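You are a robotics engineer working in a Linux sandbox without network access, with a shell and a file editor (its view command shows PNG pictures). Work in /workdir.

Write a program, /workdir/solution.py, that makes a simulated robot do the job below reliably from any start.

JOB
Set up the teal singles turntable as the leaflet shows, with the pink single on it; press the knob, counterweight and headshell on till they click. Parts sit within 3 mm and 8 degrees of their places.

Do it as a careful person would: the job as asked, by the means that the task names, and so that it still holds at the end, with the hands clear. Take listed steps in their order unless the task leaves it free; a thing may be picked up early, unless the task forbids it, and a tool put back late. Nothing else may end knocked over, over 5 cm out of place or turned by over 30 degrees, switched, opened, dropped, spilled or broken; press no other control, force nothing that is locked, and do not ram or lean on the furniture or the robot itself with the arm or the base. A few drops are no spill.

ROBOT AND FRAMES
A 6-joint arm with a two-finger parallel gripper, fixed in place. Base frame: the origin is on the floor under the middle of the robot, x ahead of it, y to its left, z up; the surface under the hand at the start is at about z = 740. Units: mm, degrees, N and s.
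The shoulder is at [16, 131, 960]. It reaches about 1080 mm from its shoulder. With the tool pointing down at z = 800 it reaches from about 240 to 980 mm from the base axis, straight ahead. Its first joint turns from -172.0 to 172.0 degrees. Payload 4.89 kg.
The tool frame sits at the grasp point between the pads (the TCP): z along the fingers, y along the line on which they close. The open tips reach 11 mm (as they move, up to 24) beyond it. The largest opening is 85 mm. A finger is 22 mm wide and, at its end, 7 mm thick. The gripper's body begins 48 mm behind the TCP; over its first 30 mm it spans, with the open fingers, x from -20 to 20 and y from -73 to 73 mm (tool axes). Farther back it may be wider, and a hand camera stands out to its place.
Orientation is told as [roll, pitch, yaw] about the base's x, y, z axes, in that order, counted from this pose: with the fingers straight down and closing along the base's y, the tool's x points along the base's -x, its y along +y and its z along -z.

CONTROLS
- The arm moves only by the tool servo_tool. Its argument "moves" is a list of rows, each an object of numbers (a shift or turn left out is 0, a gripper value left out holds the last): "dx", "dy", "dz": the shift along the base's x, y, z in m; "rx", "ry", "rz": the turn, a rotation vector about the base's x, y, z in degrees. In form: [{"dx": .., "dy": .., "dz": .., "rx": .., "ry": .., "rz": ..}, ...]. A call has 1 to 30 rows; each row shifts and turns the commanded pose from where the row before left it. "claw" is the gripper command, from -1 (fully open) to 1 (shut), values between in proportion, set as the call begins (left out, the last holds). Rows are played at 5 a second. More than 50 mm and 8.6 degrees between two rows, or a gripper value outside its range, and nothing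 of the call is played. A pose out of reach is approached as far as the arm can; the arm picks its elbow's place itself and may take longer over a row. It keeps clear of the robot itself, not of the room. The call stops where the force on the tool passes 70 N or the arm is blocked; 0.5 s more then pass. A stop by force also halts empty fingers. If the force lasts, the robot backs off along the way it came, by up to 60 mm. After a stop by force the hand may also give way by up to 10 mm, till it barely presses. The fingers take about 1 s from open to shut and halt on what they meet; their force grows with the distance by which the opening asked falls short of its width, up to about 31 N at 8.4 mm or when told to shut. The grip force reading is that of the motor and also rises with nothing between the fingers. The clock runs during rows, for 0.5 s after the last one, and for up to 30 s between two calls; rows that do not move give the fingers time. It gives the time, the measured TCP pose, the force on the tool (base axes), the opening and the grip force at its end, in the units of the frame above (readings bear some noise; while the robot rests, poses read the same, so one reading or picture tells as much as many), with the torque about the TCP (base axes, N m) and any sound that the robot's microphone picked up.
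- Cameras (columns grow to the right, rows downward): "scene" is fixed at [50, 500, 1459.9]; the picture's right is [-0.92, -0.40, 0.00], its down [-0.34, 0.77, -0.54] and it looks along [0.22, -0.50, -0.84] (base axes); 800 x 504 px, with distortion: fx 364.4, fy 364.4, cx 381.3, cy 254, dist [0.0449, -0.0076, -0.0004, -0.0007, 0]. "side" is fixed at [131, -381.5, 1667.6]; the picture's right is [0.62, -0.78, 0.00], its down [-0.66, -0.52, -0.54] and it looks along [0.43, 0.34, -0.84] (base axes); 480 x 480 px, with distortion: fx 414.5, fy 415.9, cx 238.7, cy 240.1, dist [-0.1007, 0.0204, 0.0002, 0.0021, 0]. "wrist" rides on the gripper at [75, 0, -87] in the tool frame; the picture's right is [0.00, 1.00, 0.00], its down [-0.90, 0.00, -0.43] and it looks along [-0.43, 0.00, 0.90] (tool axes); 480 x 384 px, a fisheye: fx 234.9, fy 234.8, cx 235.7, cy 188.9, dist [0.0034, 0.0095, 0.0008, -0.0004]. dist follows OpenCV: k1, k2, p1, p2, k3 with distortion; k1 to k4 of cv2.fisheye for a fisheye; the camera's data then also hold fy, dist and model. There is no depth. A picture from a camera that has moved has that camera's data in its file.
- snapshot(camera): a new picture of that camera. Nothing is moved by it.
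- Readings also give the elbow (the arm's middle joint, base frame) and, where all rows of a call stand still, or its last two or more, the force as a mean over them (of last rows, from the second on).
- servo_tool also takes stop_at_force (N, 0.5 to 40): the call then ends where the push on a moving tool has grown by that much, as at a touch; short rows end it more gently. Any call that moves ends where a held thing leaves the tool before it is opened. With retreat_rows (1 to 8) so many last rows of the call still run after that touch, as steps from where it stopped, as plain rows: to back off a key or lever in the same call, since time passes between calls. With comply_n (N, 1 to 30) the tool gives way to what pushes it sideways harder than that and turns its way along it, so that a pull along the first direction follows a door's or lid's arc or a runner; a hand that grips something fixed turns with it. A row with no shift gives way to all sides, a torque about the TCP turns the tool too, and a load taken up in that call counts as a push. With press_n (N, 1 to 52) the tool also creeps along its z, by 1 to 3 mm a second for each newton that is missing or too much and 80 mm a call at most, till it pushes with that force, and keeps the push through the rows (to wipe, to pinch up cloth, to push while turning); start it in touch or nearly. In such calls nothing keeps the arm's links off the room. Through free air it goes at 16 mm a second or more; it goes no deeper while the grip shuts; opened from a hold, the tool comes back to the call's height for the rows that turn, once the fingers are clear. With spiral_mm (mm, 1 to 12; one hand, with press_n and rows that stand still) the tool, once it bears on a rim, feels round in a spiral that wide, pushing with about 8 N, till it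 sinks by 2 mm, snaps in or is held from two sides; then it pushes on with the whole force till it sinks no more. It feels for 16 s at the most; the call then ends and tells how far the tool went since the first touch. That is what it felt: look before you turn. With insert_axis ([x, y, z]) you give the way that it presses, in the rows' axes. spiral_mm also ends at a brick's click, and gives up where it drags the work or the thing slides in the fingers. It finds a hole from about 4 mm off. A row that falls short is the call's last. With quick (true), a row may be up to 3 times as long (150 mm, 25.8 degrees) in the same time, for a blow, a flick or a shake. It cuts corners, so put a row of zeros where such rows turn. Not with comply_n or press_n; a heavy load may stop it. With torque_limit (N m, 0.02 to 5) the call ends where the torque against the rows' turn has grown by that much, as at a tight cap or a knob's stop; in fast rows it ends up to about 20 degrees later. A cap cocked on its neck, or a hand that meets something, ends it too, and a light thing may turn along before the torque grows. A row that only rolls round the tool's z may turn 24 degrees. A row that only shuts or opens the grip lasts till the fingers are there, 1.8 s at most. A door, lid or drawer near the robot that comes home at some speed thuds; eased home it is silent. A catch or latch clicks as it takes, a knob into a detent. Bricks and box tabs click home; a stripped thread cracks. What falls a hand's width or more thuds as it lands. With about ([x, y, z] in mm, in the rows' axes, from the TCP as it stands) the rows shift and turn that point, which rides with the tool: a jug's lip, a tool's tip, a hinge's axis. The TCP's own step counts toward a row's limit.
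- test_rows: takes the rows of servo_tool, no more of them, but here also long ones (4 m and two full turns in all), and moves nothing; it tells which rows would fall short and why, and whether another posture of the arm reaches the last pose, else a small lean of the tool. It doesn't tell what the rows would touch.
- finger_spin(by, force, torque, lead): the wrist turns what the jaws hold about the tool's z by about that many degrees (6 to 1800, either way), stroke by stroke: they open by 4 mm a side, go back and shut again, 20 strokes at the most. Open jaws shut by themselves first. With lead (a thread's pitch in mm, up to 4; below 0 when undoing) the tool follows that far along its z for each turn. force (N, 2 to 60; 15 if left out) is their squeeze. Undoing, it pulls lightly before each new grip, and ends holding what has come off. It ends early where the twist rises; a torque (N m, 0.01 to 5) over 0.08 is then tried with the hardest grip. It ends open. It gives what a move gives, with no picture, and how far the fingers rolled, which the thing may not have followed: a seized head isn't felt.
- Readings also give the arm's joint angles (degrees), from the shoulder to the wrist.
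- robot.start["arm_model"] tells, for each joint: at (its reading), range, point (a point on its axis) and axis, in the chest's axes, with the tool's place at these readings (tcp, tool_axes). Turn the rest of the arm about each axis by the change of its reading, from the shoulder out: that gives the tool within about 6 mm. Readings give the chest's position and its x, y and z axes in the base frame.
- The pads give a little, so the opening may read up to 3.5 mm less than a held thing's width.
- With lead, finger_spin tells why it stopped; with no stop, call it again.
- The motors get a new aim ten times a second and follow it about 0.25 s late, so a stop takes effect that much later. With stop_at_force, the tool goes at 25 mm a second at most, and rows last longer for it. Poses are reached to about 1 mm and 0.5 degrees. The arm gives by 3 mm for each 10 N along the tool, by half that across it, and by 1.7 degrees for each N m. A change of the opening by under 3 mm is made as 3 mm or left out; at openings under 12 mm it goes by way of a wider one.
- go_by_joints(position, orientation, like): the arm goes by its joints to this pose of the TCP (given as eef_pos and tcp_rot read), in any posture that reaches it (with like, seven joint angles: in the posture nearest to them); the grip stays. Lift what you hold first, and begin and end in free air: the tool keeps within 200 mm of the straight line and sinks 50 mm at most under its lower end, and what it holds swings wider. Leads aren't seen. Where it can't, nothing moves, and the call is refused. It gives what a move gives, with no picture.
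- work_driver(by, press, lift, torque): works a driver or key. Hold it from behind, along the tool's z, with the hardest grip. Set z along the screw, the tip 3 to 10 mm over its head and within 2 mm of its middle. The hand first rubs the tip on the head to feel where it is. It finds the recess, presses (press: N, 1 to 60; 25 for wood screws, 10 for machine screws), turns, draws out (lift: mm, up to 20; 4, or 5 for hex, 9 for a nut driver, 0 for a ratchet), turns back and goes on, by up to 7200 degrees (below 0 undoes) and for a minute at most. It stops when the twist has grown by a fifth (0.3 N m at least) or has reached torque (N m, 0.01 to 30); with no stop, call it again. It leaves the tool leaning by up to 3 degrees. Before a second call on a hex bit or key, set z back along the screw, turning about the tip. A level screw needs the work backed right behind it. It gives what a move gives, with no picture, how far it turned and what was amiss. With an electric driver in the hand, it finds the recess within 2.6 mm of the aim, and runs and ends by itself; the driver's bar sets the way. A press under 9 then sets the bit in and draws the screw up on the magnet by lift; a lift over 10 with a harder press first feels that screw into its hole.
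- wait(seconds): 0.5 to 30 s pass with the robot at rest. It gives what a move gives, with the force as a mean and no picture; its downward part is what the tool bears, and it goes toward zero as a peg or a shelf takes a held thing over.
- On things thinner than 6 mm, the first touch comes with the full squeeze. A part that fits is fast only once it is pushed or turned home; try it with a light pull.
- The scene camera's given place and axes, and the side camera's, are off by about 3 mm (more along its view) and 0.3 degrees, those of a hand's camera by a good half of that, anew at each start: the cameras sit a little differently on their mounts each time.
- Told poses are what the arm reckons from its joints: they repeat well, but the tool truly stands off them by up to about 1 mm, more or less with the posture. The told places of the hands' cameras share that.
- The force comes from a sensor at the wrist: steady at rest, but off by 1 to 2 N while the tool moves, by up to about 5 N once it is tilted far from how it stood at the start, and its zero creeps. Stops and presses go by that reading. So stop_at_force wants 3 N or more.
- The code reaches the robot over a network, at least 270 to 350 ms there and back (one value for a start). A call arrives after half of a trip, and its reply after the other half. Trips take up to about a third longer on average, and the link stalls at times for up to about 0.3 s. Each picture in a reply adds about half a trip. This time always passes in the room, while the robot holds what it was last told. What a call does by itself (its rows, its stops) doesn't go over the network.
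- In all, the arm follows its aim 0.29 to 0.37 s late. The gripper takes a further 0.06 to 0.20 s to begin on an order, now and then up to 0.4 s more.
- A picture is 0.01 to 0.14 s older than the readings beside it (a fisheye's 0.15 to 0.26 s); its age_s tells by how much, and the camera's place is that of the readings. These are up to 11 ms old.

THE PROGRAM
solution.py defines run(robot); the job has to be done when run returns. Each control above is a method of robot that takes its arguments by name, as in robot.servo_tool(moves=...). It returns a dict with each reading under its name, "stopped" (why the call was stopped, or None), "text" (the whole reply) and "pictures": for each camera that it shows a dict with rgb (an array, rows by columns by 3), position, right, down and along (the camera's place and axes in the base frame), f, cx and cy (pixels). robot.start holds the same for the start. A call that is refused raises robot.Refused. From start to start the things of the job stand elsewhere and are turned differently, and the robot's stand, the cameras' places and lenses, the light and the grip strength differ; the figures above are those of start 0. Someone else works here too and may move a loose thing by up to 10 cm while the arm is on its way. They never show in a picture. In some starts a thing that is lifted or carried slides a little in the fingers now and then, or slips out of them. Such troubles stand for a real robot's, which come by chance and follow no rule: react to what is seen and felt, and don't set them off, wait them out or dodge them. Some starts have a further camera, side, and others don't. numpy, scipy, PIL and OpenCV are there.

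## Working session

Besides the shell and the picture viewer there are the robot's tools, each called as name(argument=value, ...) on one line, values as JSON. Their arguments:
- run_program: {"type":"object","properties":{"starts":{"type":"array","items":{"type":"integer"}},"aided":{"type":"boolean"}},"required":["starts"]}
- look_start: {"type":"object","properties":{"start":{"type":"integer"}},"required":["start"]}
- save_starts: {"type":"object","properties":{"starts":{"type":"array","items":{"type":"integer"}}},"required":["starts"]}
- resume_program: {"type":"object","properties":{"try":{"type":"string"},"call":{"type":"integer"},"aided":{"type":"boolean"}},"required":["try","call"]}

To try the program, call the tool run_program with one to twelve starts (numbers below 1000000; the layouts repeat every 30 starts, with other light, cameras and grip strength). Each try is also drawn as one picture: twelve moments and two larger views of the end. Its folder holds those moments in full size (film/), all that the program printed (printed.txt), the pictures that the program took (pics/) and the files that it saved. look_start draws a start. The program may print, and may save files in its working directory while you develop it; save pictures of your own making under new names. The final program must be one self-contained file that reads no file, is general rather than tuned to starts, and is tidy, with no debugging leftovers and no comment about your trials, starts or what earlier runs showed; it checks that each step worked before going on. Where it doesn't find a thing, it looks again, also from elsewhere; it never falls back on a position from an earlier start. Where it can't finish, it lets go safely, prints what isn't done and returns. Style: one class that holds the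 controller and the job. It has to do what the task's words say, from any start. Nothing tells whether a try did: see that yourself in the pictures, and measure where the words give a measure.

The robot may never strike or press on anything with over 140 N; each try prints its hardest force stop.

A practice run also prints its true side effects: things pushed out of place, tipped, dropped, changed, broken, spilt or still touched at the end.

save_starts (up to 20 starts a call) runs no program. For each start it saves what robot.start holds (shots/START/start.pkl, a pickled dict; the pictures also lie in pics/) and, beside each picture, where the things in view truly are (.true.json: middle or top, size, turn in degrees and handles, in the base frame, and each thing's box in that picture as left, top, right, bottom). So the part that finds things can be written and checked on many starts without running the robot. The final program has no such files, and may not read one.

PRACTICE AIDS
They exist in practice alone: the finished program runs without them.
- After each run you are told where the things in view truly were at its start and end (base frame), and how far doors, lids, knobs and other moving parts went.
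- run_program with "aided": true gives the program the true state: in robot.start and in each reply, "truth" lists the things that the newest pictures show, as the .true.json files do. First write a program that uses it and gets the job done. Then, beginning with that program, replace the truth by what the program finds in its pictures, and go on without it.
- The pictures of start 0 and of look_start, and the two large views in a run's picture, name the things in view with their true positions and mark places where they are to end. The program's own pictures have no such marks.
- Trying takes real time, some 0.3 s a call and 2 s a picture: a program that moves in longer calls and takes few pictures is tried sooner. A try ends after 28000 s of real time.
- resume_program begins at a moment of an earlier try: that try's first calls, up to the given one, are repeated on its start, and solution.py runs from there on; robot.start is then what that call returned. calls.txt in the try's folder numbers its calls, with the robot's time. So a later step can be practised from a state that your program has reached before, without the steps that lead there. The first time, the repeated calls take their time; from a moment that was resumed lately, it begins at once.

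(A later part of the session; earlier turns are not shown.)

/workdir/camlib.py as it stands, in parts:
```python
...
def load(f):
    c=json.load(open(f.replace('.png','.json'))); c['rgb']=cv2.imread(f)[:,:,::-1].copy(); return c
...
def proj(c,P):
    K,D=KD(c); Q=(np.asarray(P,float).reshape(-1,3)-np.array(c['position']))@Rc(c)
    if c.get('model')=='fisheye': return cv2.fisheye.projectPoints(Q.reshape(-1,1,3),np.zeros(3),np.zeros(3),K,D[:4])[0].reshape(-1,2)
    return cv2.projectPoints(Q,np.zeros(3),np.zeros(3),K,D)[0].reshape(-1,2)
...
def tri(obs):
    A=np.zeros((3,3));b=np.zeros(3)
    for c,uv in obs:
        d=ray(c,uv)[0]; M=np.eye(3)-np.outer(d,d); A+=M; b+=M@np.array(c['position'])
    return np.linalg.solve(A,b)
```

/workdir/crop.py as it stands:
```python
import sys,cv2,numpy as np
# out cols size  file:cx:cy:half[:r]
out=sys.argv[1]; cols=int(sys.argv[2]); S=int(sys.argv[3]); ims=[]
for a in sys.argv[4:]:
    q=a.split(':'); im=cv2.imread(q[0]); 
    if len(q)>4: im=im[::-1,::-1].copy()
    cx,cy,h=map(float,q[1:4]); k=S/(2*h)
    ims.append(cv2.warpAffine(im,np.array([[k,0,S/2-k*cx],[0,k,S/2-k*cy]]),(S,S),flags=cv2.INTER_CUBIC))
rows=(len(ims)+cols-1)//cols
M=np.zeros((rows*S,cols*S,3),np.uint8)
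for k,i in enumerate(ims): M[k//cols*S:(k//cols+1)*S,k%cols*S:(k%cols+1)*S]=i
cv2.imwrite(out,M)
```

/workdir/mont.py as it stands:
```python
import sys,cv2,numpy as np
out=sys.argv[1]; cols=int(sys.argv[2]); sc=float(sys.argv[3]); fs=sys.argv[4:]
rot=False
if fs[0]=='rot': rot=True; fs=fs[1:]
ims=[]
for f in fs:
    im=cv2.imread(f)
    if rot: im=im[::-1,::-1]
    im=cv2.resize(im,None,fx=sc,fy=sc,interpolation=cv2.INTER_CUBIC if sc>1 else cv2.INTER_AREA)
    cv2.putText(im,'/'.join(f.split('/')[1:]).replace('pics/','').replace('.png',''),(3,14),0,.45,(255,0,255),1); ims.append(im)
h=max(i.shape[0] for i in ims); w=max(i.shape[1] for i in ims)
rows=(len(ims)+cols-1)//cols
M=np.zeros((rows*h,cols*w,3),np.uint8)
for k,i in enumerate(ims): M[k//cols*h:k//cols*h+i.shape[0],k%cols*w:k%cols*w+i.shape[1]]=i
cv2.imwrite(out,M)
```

View /workdir/v/a.png

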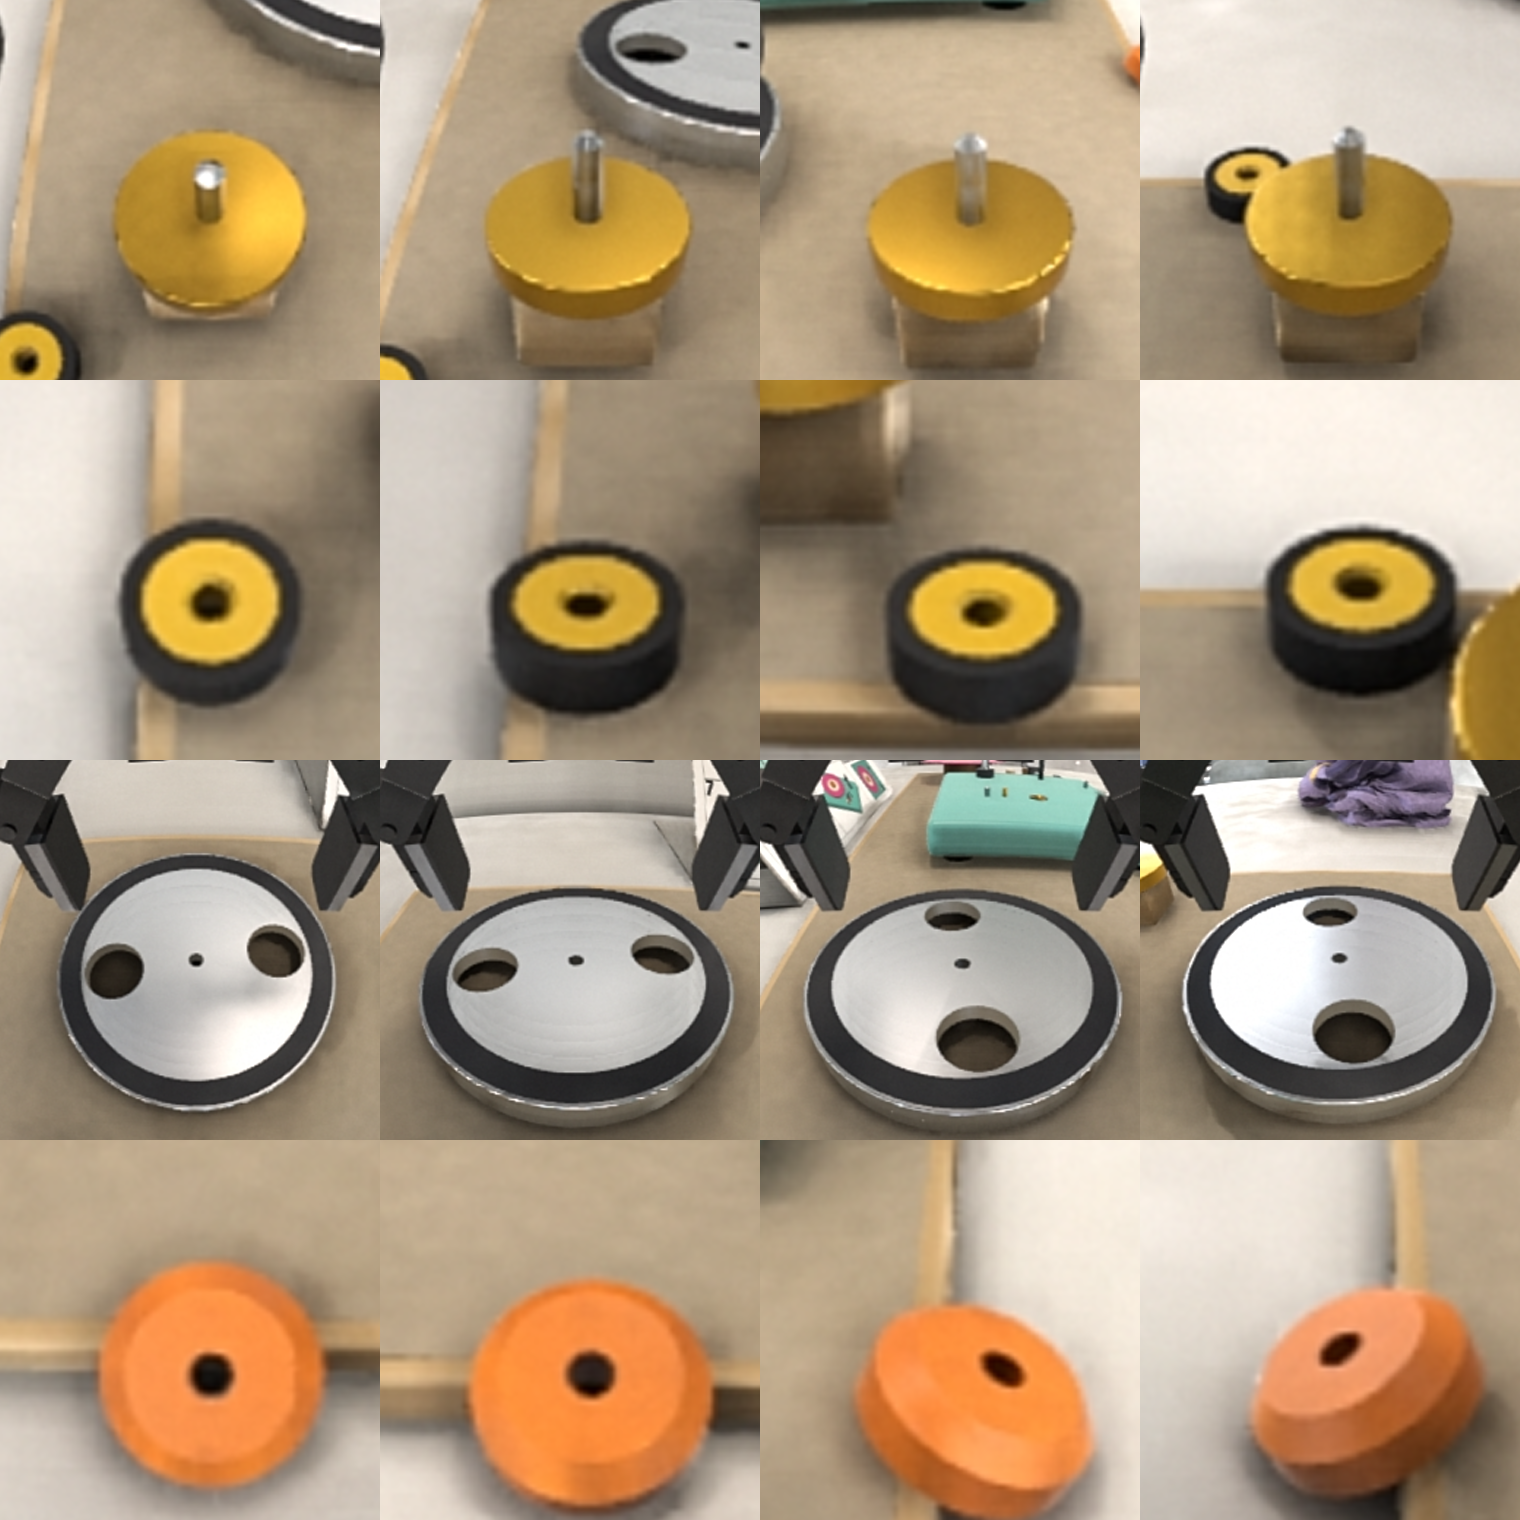

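View /workdir/v/b.png

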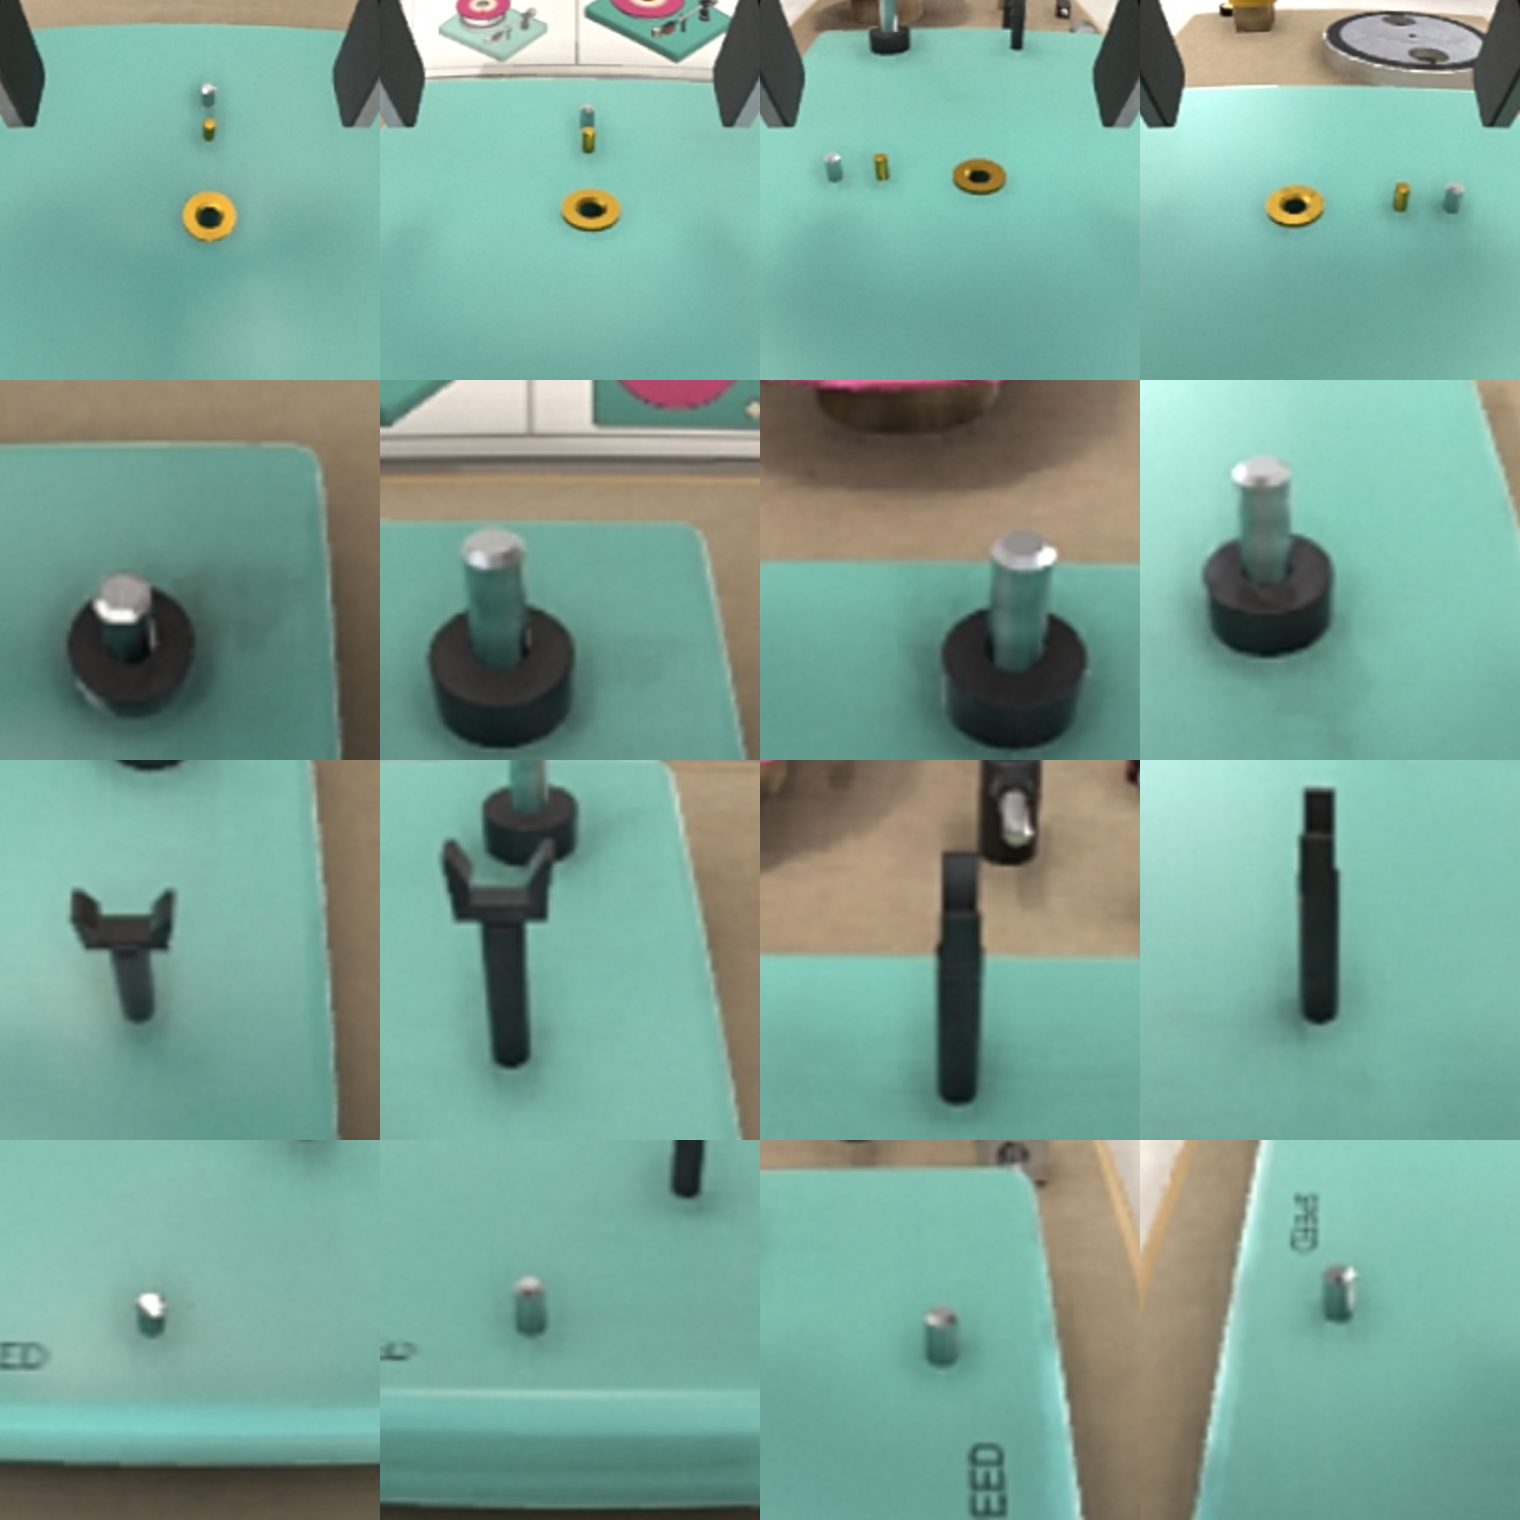

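View /workdir/v/c.png

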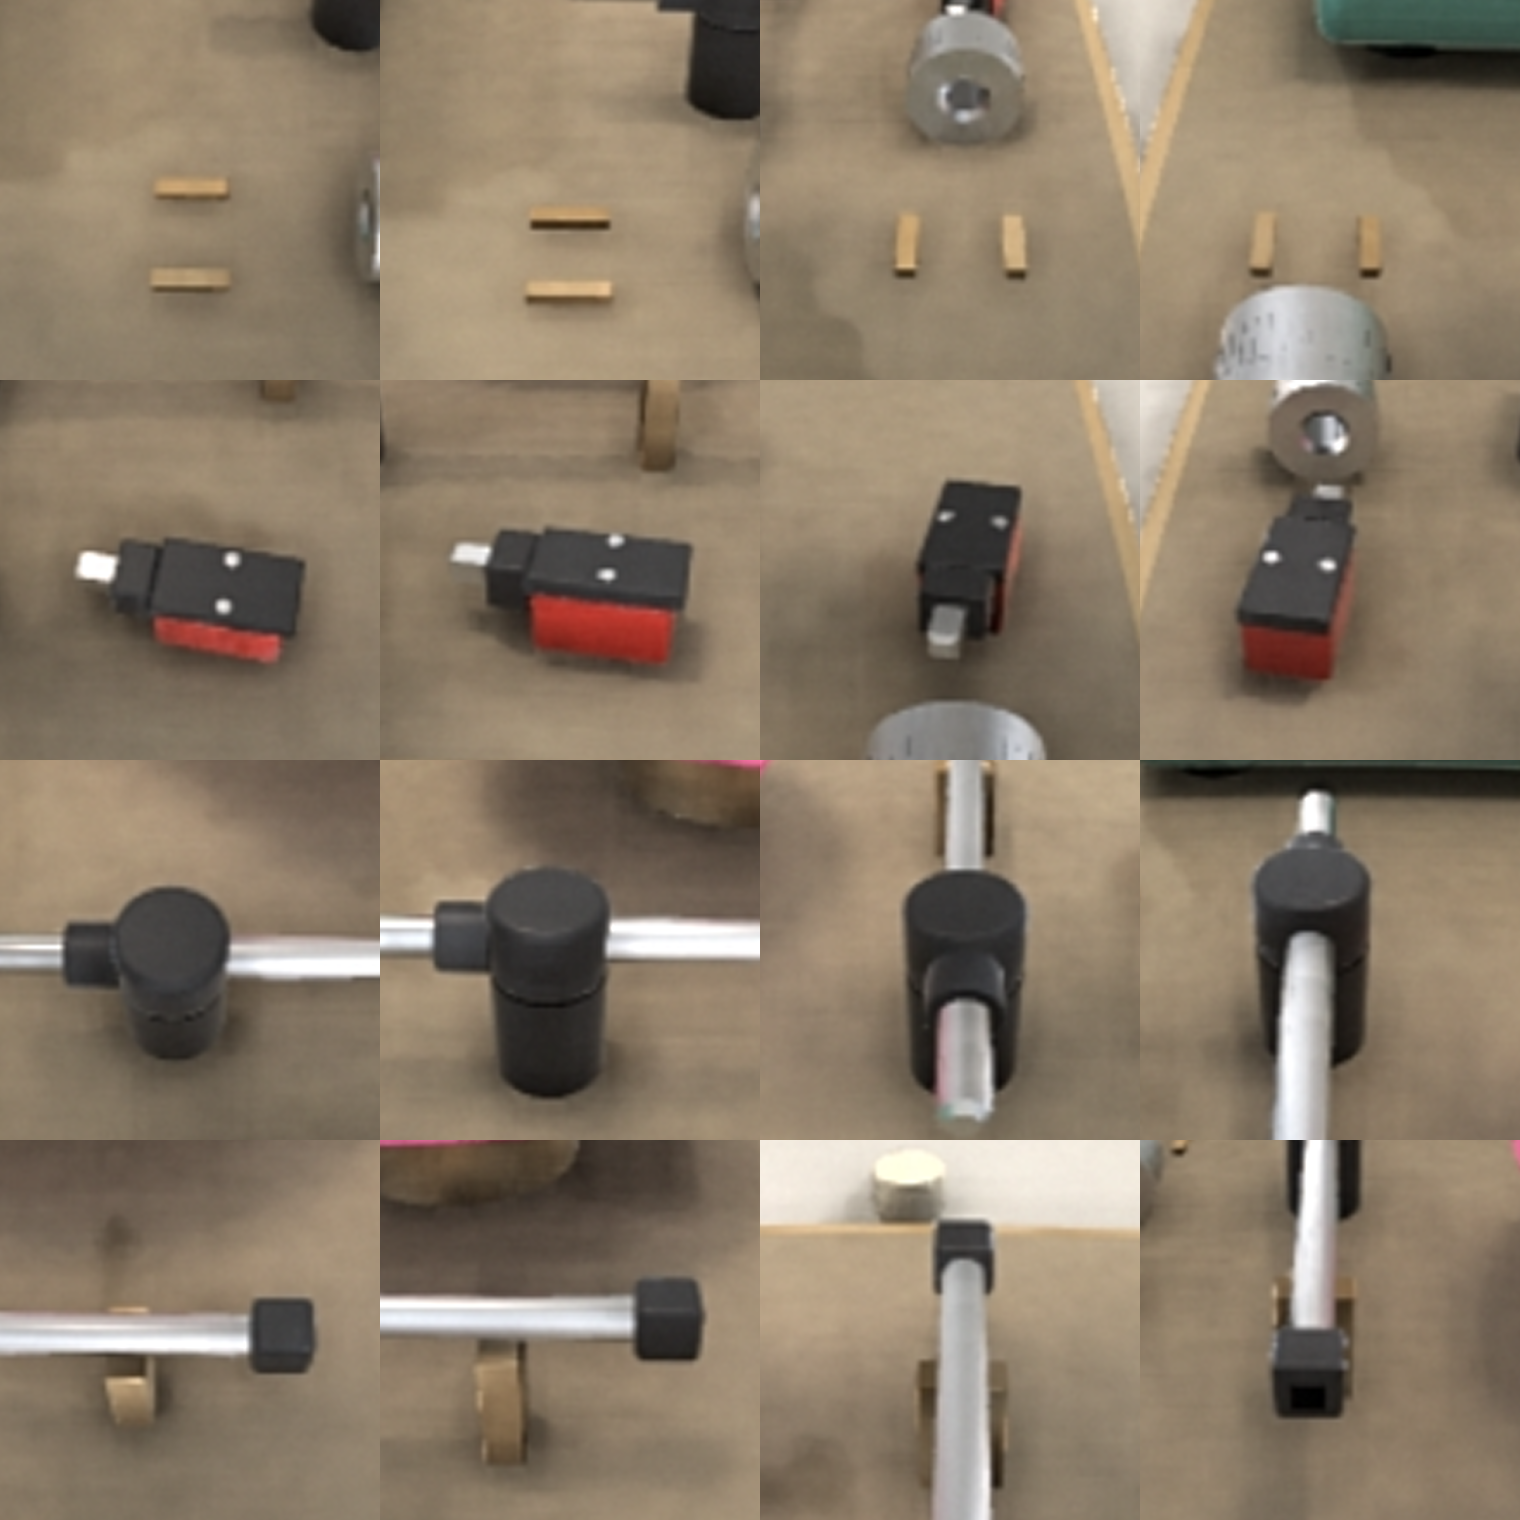

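```bash
cd /workdir; F=($(ls runs/005_start9/pics/*wrist.png | tail -n +2)); A=""; for i in $(seq 48 55); do h=45; [ $i -le 51 ] && h=150; A="$A ${F[$i]}:244:195:$h:r"; done; python3 crop.py v/a.png 4 380 $A; python3 mont.py v/b.png 5 0.65 rot $(for s in $(seq 0 29); do echo shots/$s/pics/000_wrist.png; done)
```

```text
(no output)
```

View /workdir/v/a.png

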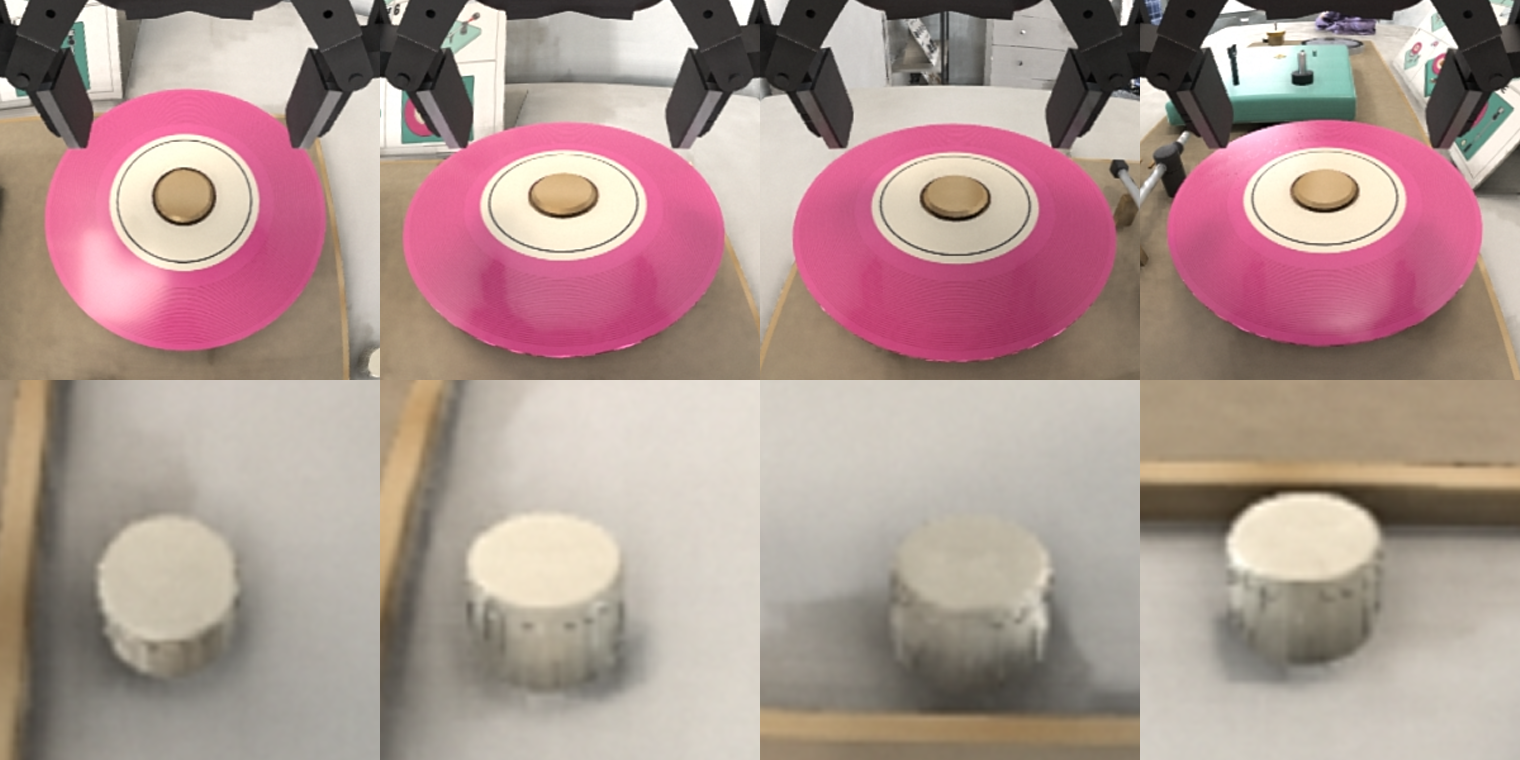

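View /workdir/v/b.png

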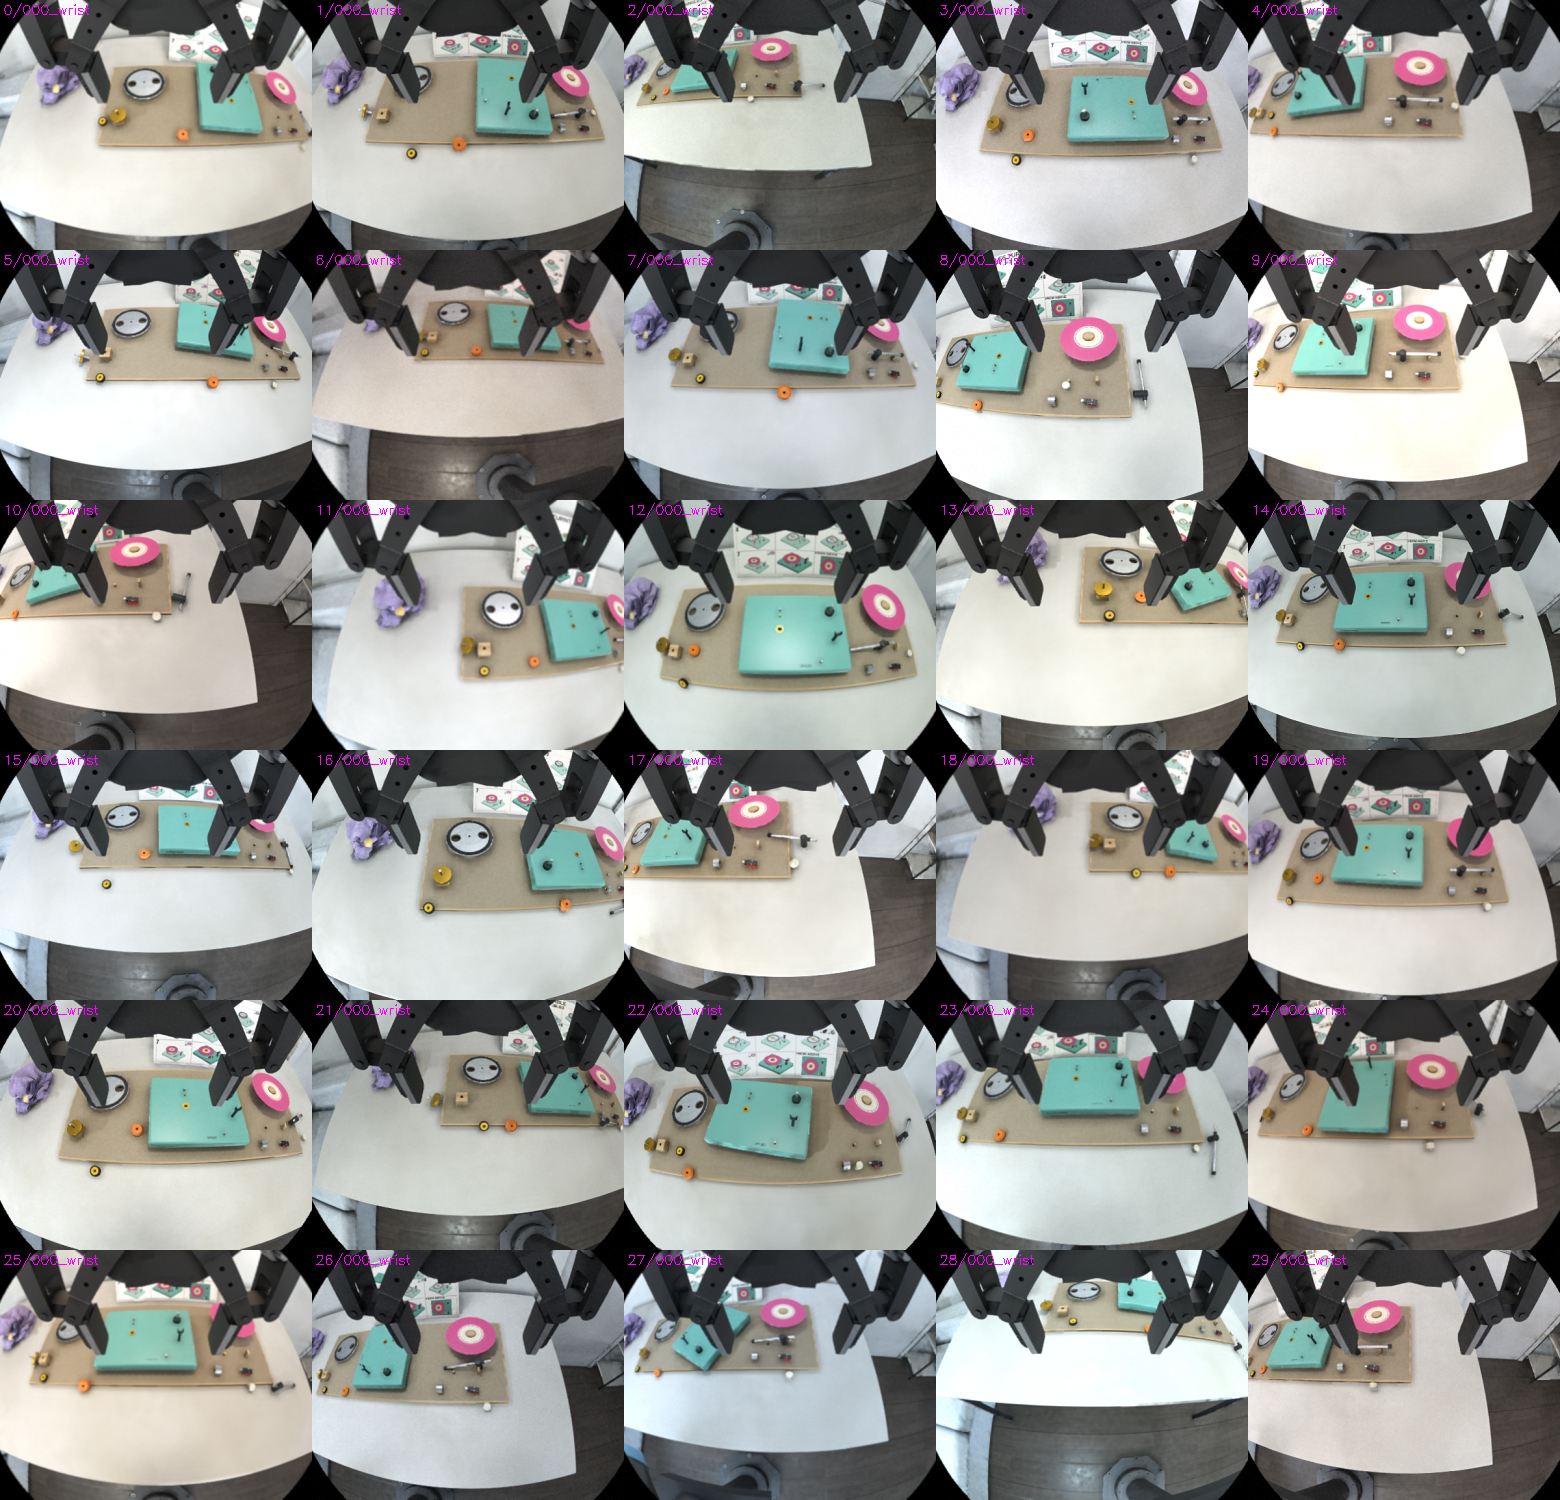

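```bash
cd /workdir; python3 - <<'E'
import cv2,numpy as np
ims=[cv2.imread(f'shots/{s}/pics/000_wrist.png') for s in range(40)]
med=np.median(np.array(ims),0).astype(np.uint8)
cv2.imwrite('v/a.png',cv2.resize(med[190:],None,fx=3,fy=3,interpolation=cv2.INTER_CUBIC))
def g(i): return np.clip(cv2.GaussianBlur(i.max(2).astype(np.float32),(0,0),1),40,110)
for s in range(0,40,2):
    o=[]
    for (x0,y0,x1,y1) in ((105,215,175,300),(300,215,370,300),(150,315,320,360)):
        r=cv2.matchTemplate(g(ims[s])[y0-12:y1+12,x0-12:x1+12],g(med)[y0:y1,x0:x1],cv2.TM_CCOEFF_NORMED)
        y,x=np.unravel_index(r.argmax(),r.shape); o.append((int(x-12),int(y-12)))
    print(s,o)
E
```

```text
0 [(-3, 3), (-2, 4), (-6, 3)]
2 [(-2, 4), (-4, 5), (-6, 3)]
4 [(1, -1), (3, 0), (1, 1)]
6 [(4, -3), (2, -3), (5, -5)]
8 [(0, 5), (0, 5), (0, 6)]
10 [(0, 2), (2, 2), (2, 4)]
12 [(-2, 2), (-1, 4), (-5, 4)]
14 [(1, 0), (2, -1), (2, 1)]
16 [(1, 0), (1, 1), (1, 1)]
18 [(3, -2), (-2, -3), (2, -8)]
20 [(-1, -2), (1, -1), (-1, -2)]
22 [(2, 1), (3, 1), (5, 2)]
24 [(1, -2), (-4, -2), (-3, -8)]
26 [(-4, 0), (1, 1), (-4, 5)]
28 [(-6, 2), (1, 3), (-6, 7)]
30 [(5, 2), (5, 0), (9, 2)]
32 [(4, 2), (2, 2), (5, 0)]
34 [(1, -1), (0, 0), (0, -1)]
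36 [(-4, 7), (3, 6), (0, 12)]
38 [(1, -1), (-4, 0), (-3, -5)]
```

View /workdir/v/a.png

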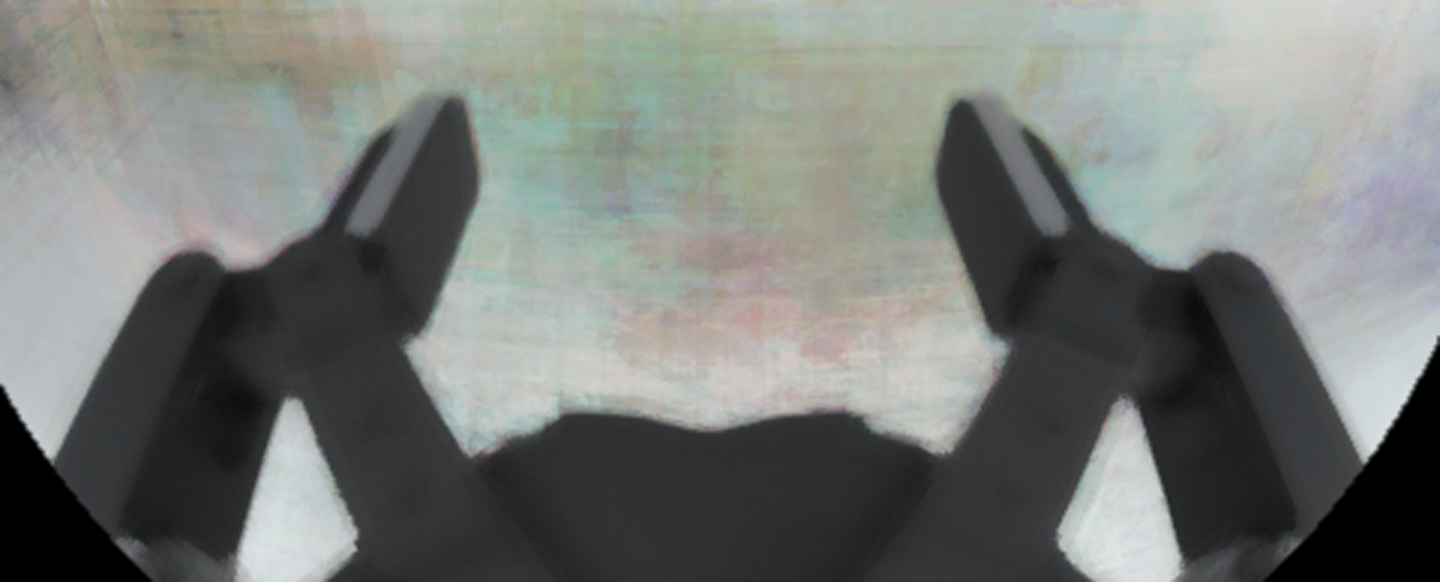

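```bash
cd /workdir; cat > meas.py <<'E'
from camlib import *
import glob,sys
F=sorted(glob.glob('runs/005_start9/pics/*wrist.png'))[1:]
C=[load(f) for f in F]
def uv(i,x,y,h,c0=(244,195),S=380):
    # montage px -> raw px
    x%=S;y%=S;k=S/(2*h); u=c0[0]+(x-S/2)/k; v=c0[1]+(y-S/2)/k
    return C[i],np.array([479-u,383-v])
def T(name,l,h,c0=(244,195)):
    obs=[uv(i,x,y,h,c0) for i,x,y in l]; P=tri(obs)
    print(name,P.round(1),[ (proj(c,P)[0]-u).round(1).tolist() for c,u in obs])
a=(236,189)
T('hubtip',[(0,208,173),(1,588,140),(2,970,142),(3,1349,136)],70,a)
T('hubface',[(0,209,216),(1,588,216),(2,970,218),(3,1349,211)],70,a)
T('wheel',[(4,210,600),(5,586,602),(6,984,608),(7,1360,584)],45,a)
T('platter',[(8,196,959),(9,576,960),(10,962,963),(11,1339,958)],130,a)
T('bear',[(16,209,215),(17,591,209),(18,979,175),(19,1295,204)],100)
T('motor',[(16,209,123),(17,588,131),(18,880,158),(19,1402,187)],100)
T('pin',[(16,208,90),(17,587,109),(18,833,157),(19,1455,188)],100)
T('pinfoot',[(16,208,101),(18,835,176),(19,1452,208)],100)
T('posttop',[(20,123,592),(21,494,545),(22,1024,547),(23,1261,468)],55)
T('collar',[(20,131,644),(21,502,658),(22,1015,658),(23,1268,577)],55)
T('restfoot',[(24,139,1007),(25,511,1055),(26,958,1091),(27,1319,1010)],55)
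T('restsaddle',[(24,126,922),(25,500,897)],55)
T('kpin',[(28,151,1301),(29,529,1284),(30,941,1315),(31,1340,1272)],55)
T('kpinfoot',[(28,151,1323),(29,531,1325),(30,942,1355),(31,1338,1311)],55)
T('armcap',[(40,172,938),(41,549,902),(42,965,904),(43,1312,878)],55)
T('sock',[(44,283,1326),(45,670,1298),(46,964,1232),(47,1308,1345)],55)
T('screw1',[(36,232,559),(37,616,541),(38,945,516),(39,1327,565)],55)
T('screw2',[(36,224,606),(37,607,574),(38,1000,522),(39,1271,556)],55)
T('plug',[(36,96,564),(37,470,550),(38,946,624),(39,1328,492)],55)
T('rail1',[(32,191,187),(33,569,214),(34,907,241),(35,1370,241)],55)
T('rail2',[(32,190,278),(33,569,288),(34,1014,242),(35,1263,240)],55)
E
python3 meas.py
```

```text
hubtip [675.1 305.2 809. ] [[-0.4, 0.5], [0.4, -0.3], [-0.0, -0.1], [0.2, 0.1]]
hubface [674.9 305.2 787.2] [[-0.1, 1.2], [0.3, -0.4], [-0.3, -0.0], [0.5, -0.2]]
wheel [640.9 358.1 759.4] [[-0.2, 0.2], [-0.1, 0.0], [-0.4, -0.3], [-0.1, 0.1]]
platter [820.1 234.7 765.7] [[0.3, 0.2], [-0.3, -0.1], [-0.1, 0.0], [0.0, -0.0]]
bear [740.1 -10.3 791.1] [[-0.1, -0.1], [0.2, 0.0], [-0.0, 0.1], [-0.1, -0.1]]
motor [776.6 -10.2 799.1] [[0.2, -0.4], [-0.1, -0.2], [-0.0, 0.3], [-0.5, 0.2]]
pin [794.5 -10.4 798.9] [[-0.2, 0.4], [-0.2, -0.2], [-0.0, -0.4], [0.3, 0.3]]
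pinfoot [795.1 -10.7 789.9] [[-0.2, 0.2], [-0.1, -0.3], [0.1, 0.1]]
posttop [ 790.1 -145.6  824.9] [[0.1, -0.4], [0.1, 0.3], [0.1, 0.2], [-0.2, -0.2]]
collar [ 790.  -145.6  799.6] [[-0.3, 0.1], [0.0, 0.2], [-0.1, -0.3], [0.2, 0.1]]
restfoot [ 709.9 -145.3  790. ] [[0.3, 0.1], [-0.2, -0.1], [-0.3, 0.1], [-0.1, -0.1]]
restsaddle [ 712.1 -145.   826.9] [[0.3, -0.0], [-0.3, -0.0]]
kpin [ 654.3 -108.4  800. ] [[0.4, 0.1], [-0.6, -0.4], [0.1, 0.0], [0.0, 0.3]]
kpinfoot [ 654.1 -108.3  790.2] [[-0.0, 0.1], [-0.3, -0.2], [-0.1, -0.2], [-0.1, 0.3]]
armcap [ 691.8 -295.7  788.6] [[0.1, 0.8], [-0.1, -0.4], [-0.2, -0.0], [0.3, -0.1]]
sock [ 691.4 -405.2  786.4] [[-0.5, 0.8], [0.2, 0.3], [-0.4, -0.6], [0.6, -0.2]]
screw1 [ 633.1 -362.9  766.9] [[-0.1, 0.4], [0.0, -0.0], [-0.5, -0.2], [-0.2, -0.0]]
screw2 [ 623.1 -361.   767.2] [[0.2, 0.2], [-0.1, -0.2], [-0.1, 0.2], [0.0, -0.1]]
plug [ 632.8 -336.3  764.4] [[0.4, 0.2], [-0.1, -0.5], [0.0, 0.4], [-0.1, -0.0]]
rail1 [ 642.4 -255.4  752.3] [[-0.0, 0.3], [-0.4, -0.3], [-0.2, -0.3], [-0.0, 0.4]]
rail2 [ 621.4 -255.5  752.4] [[-0.1, 0.2], [-0.2, -0.4], [-0.1, -0.1], [-0.2, 0.4]]
```

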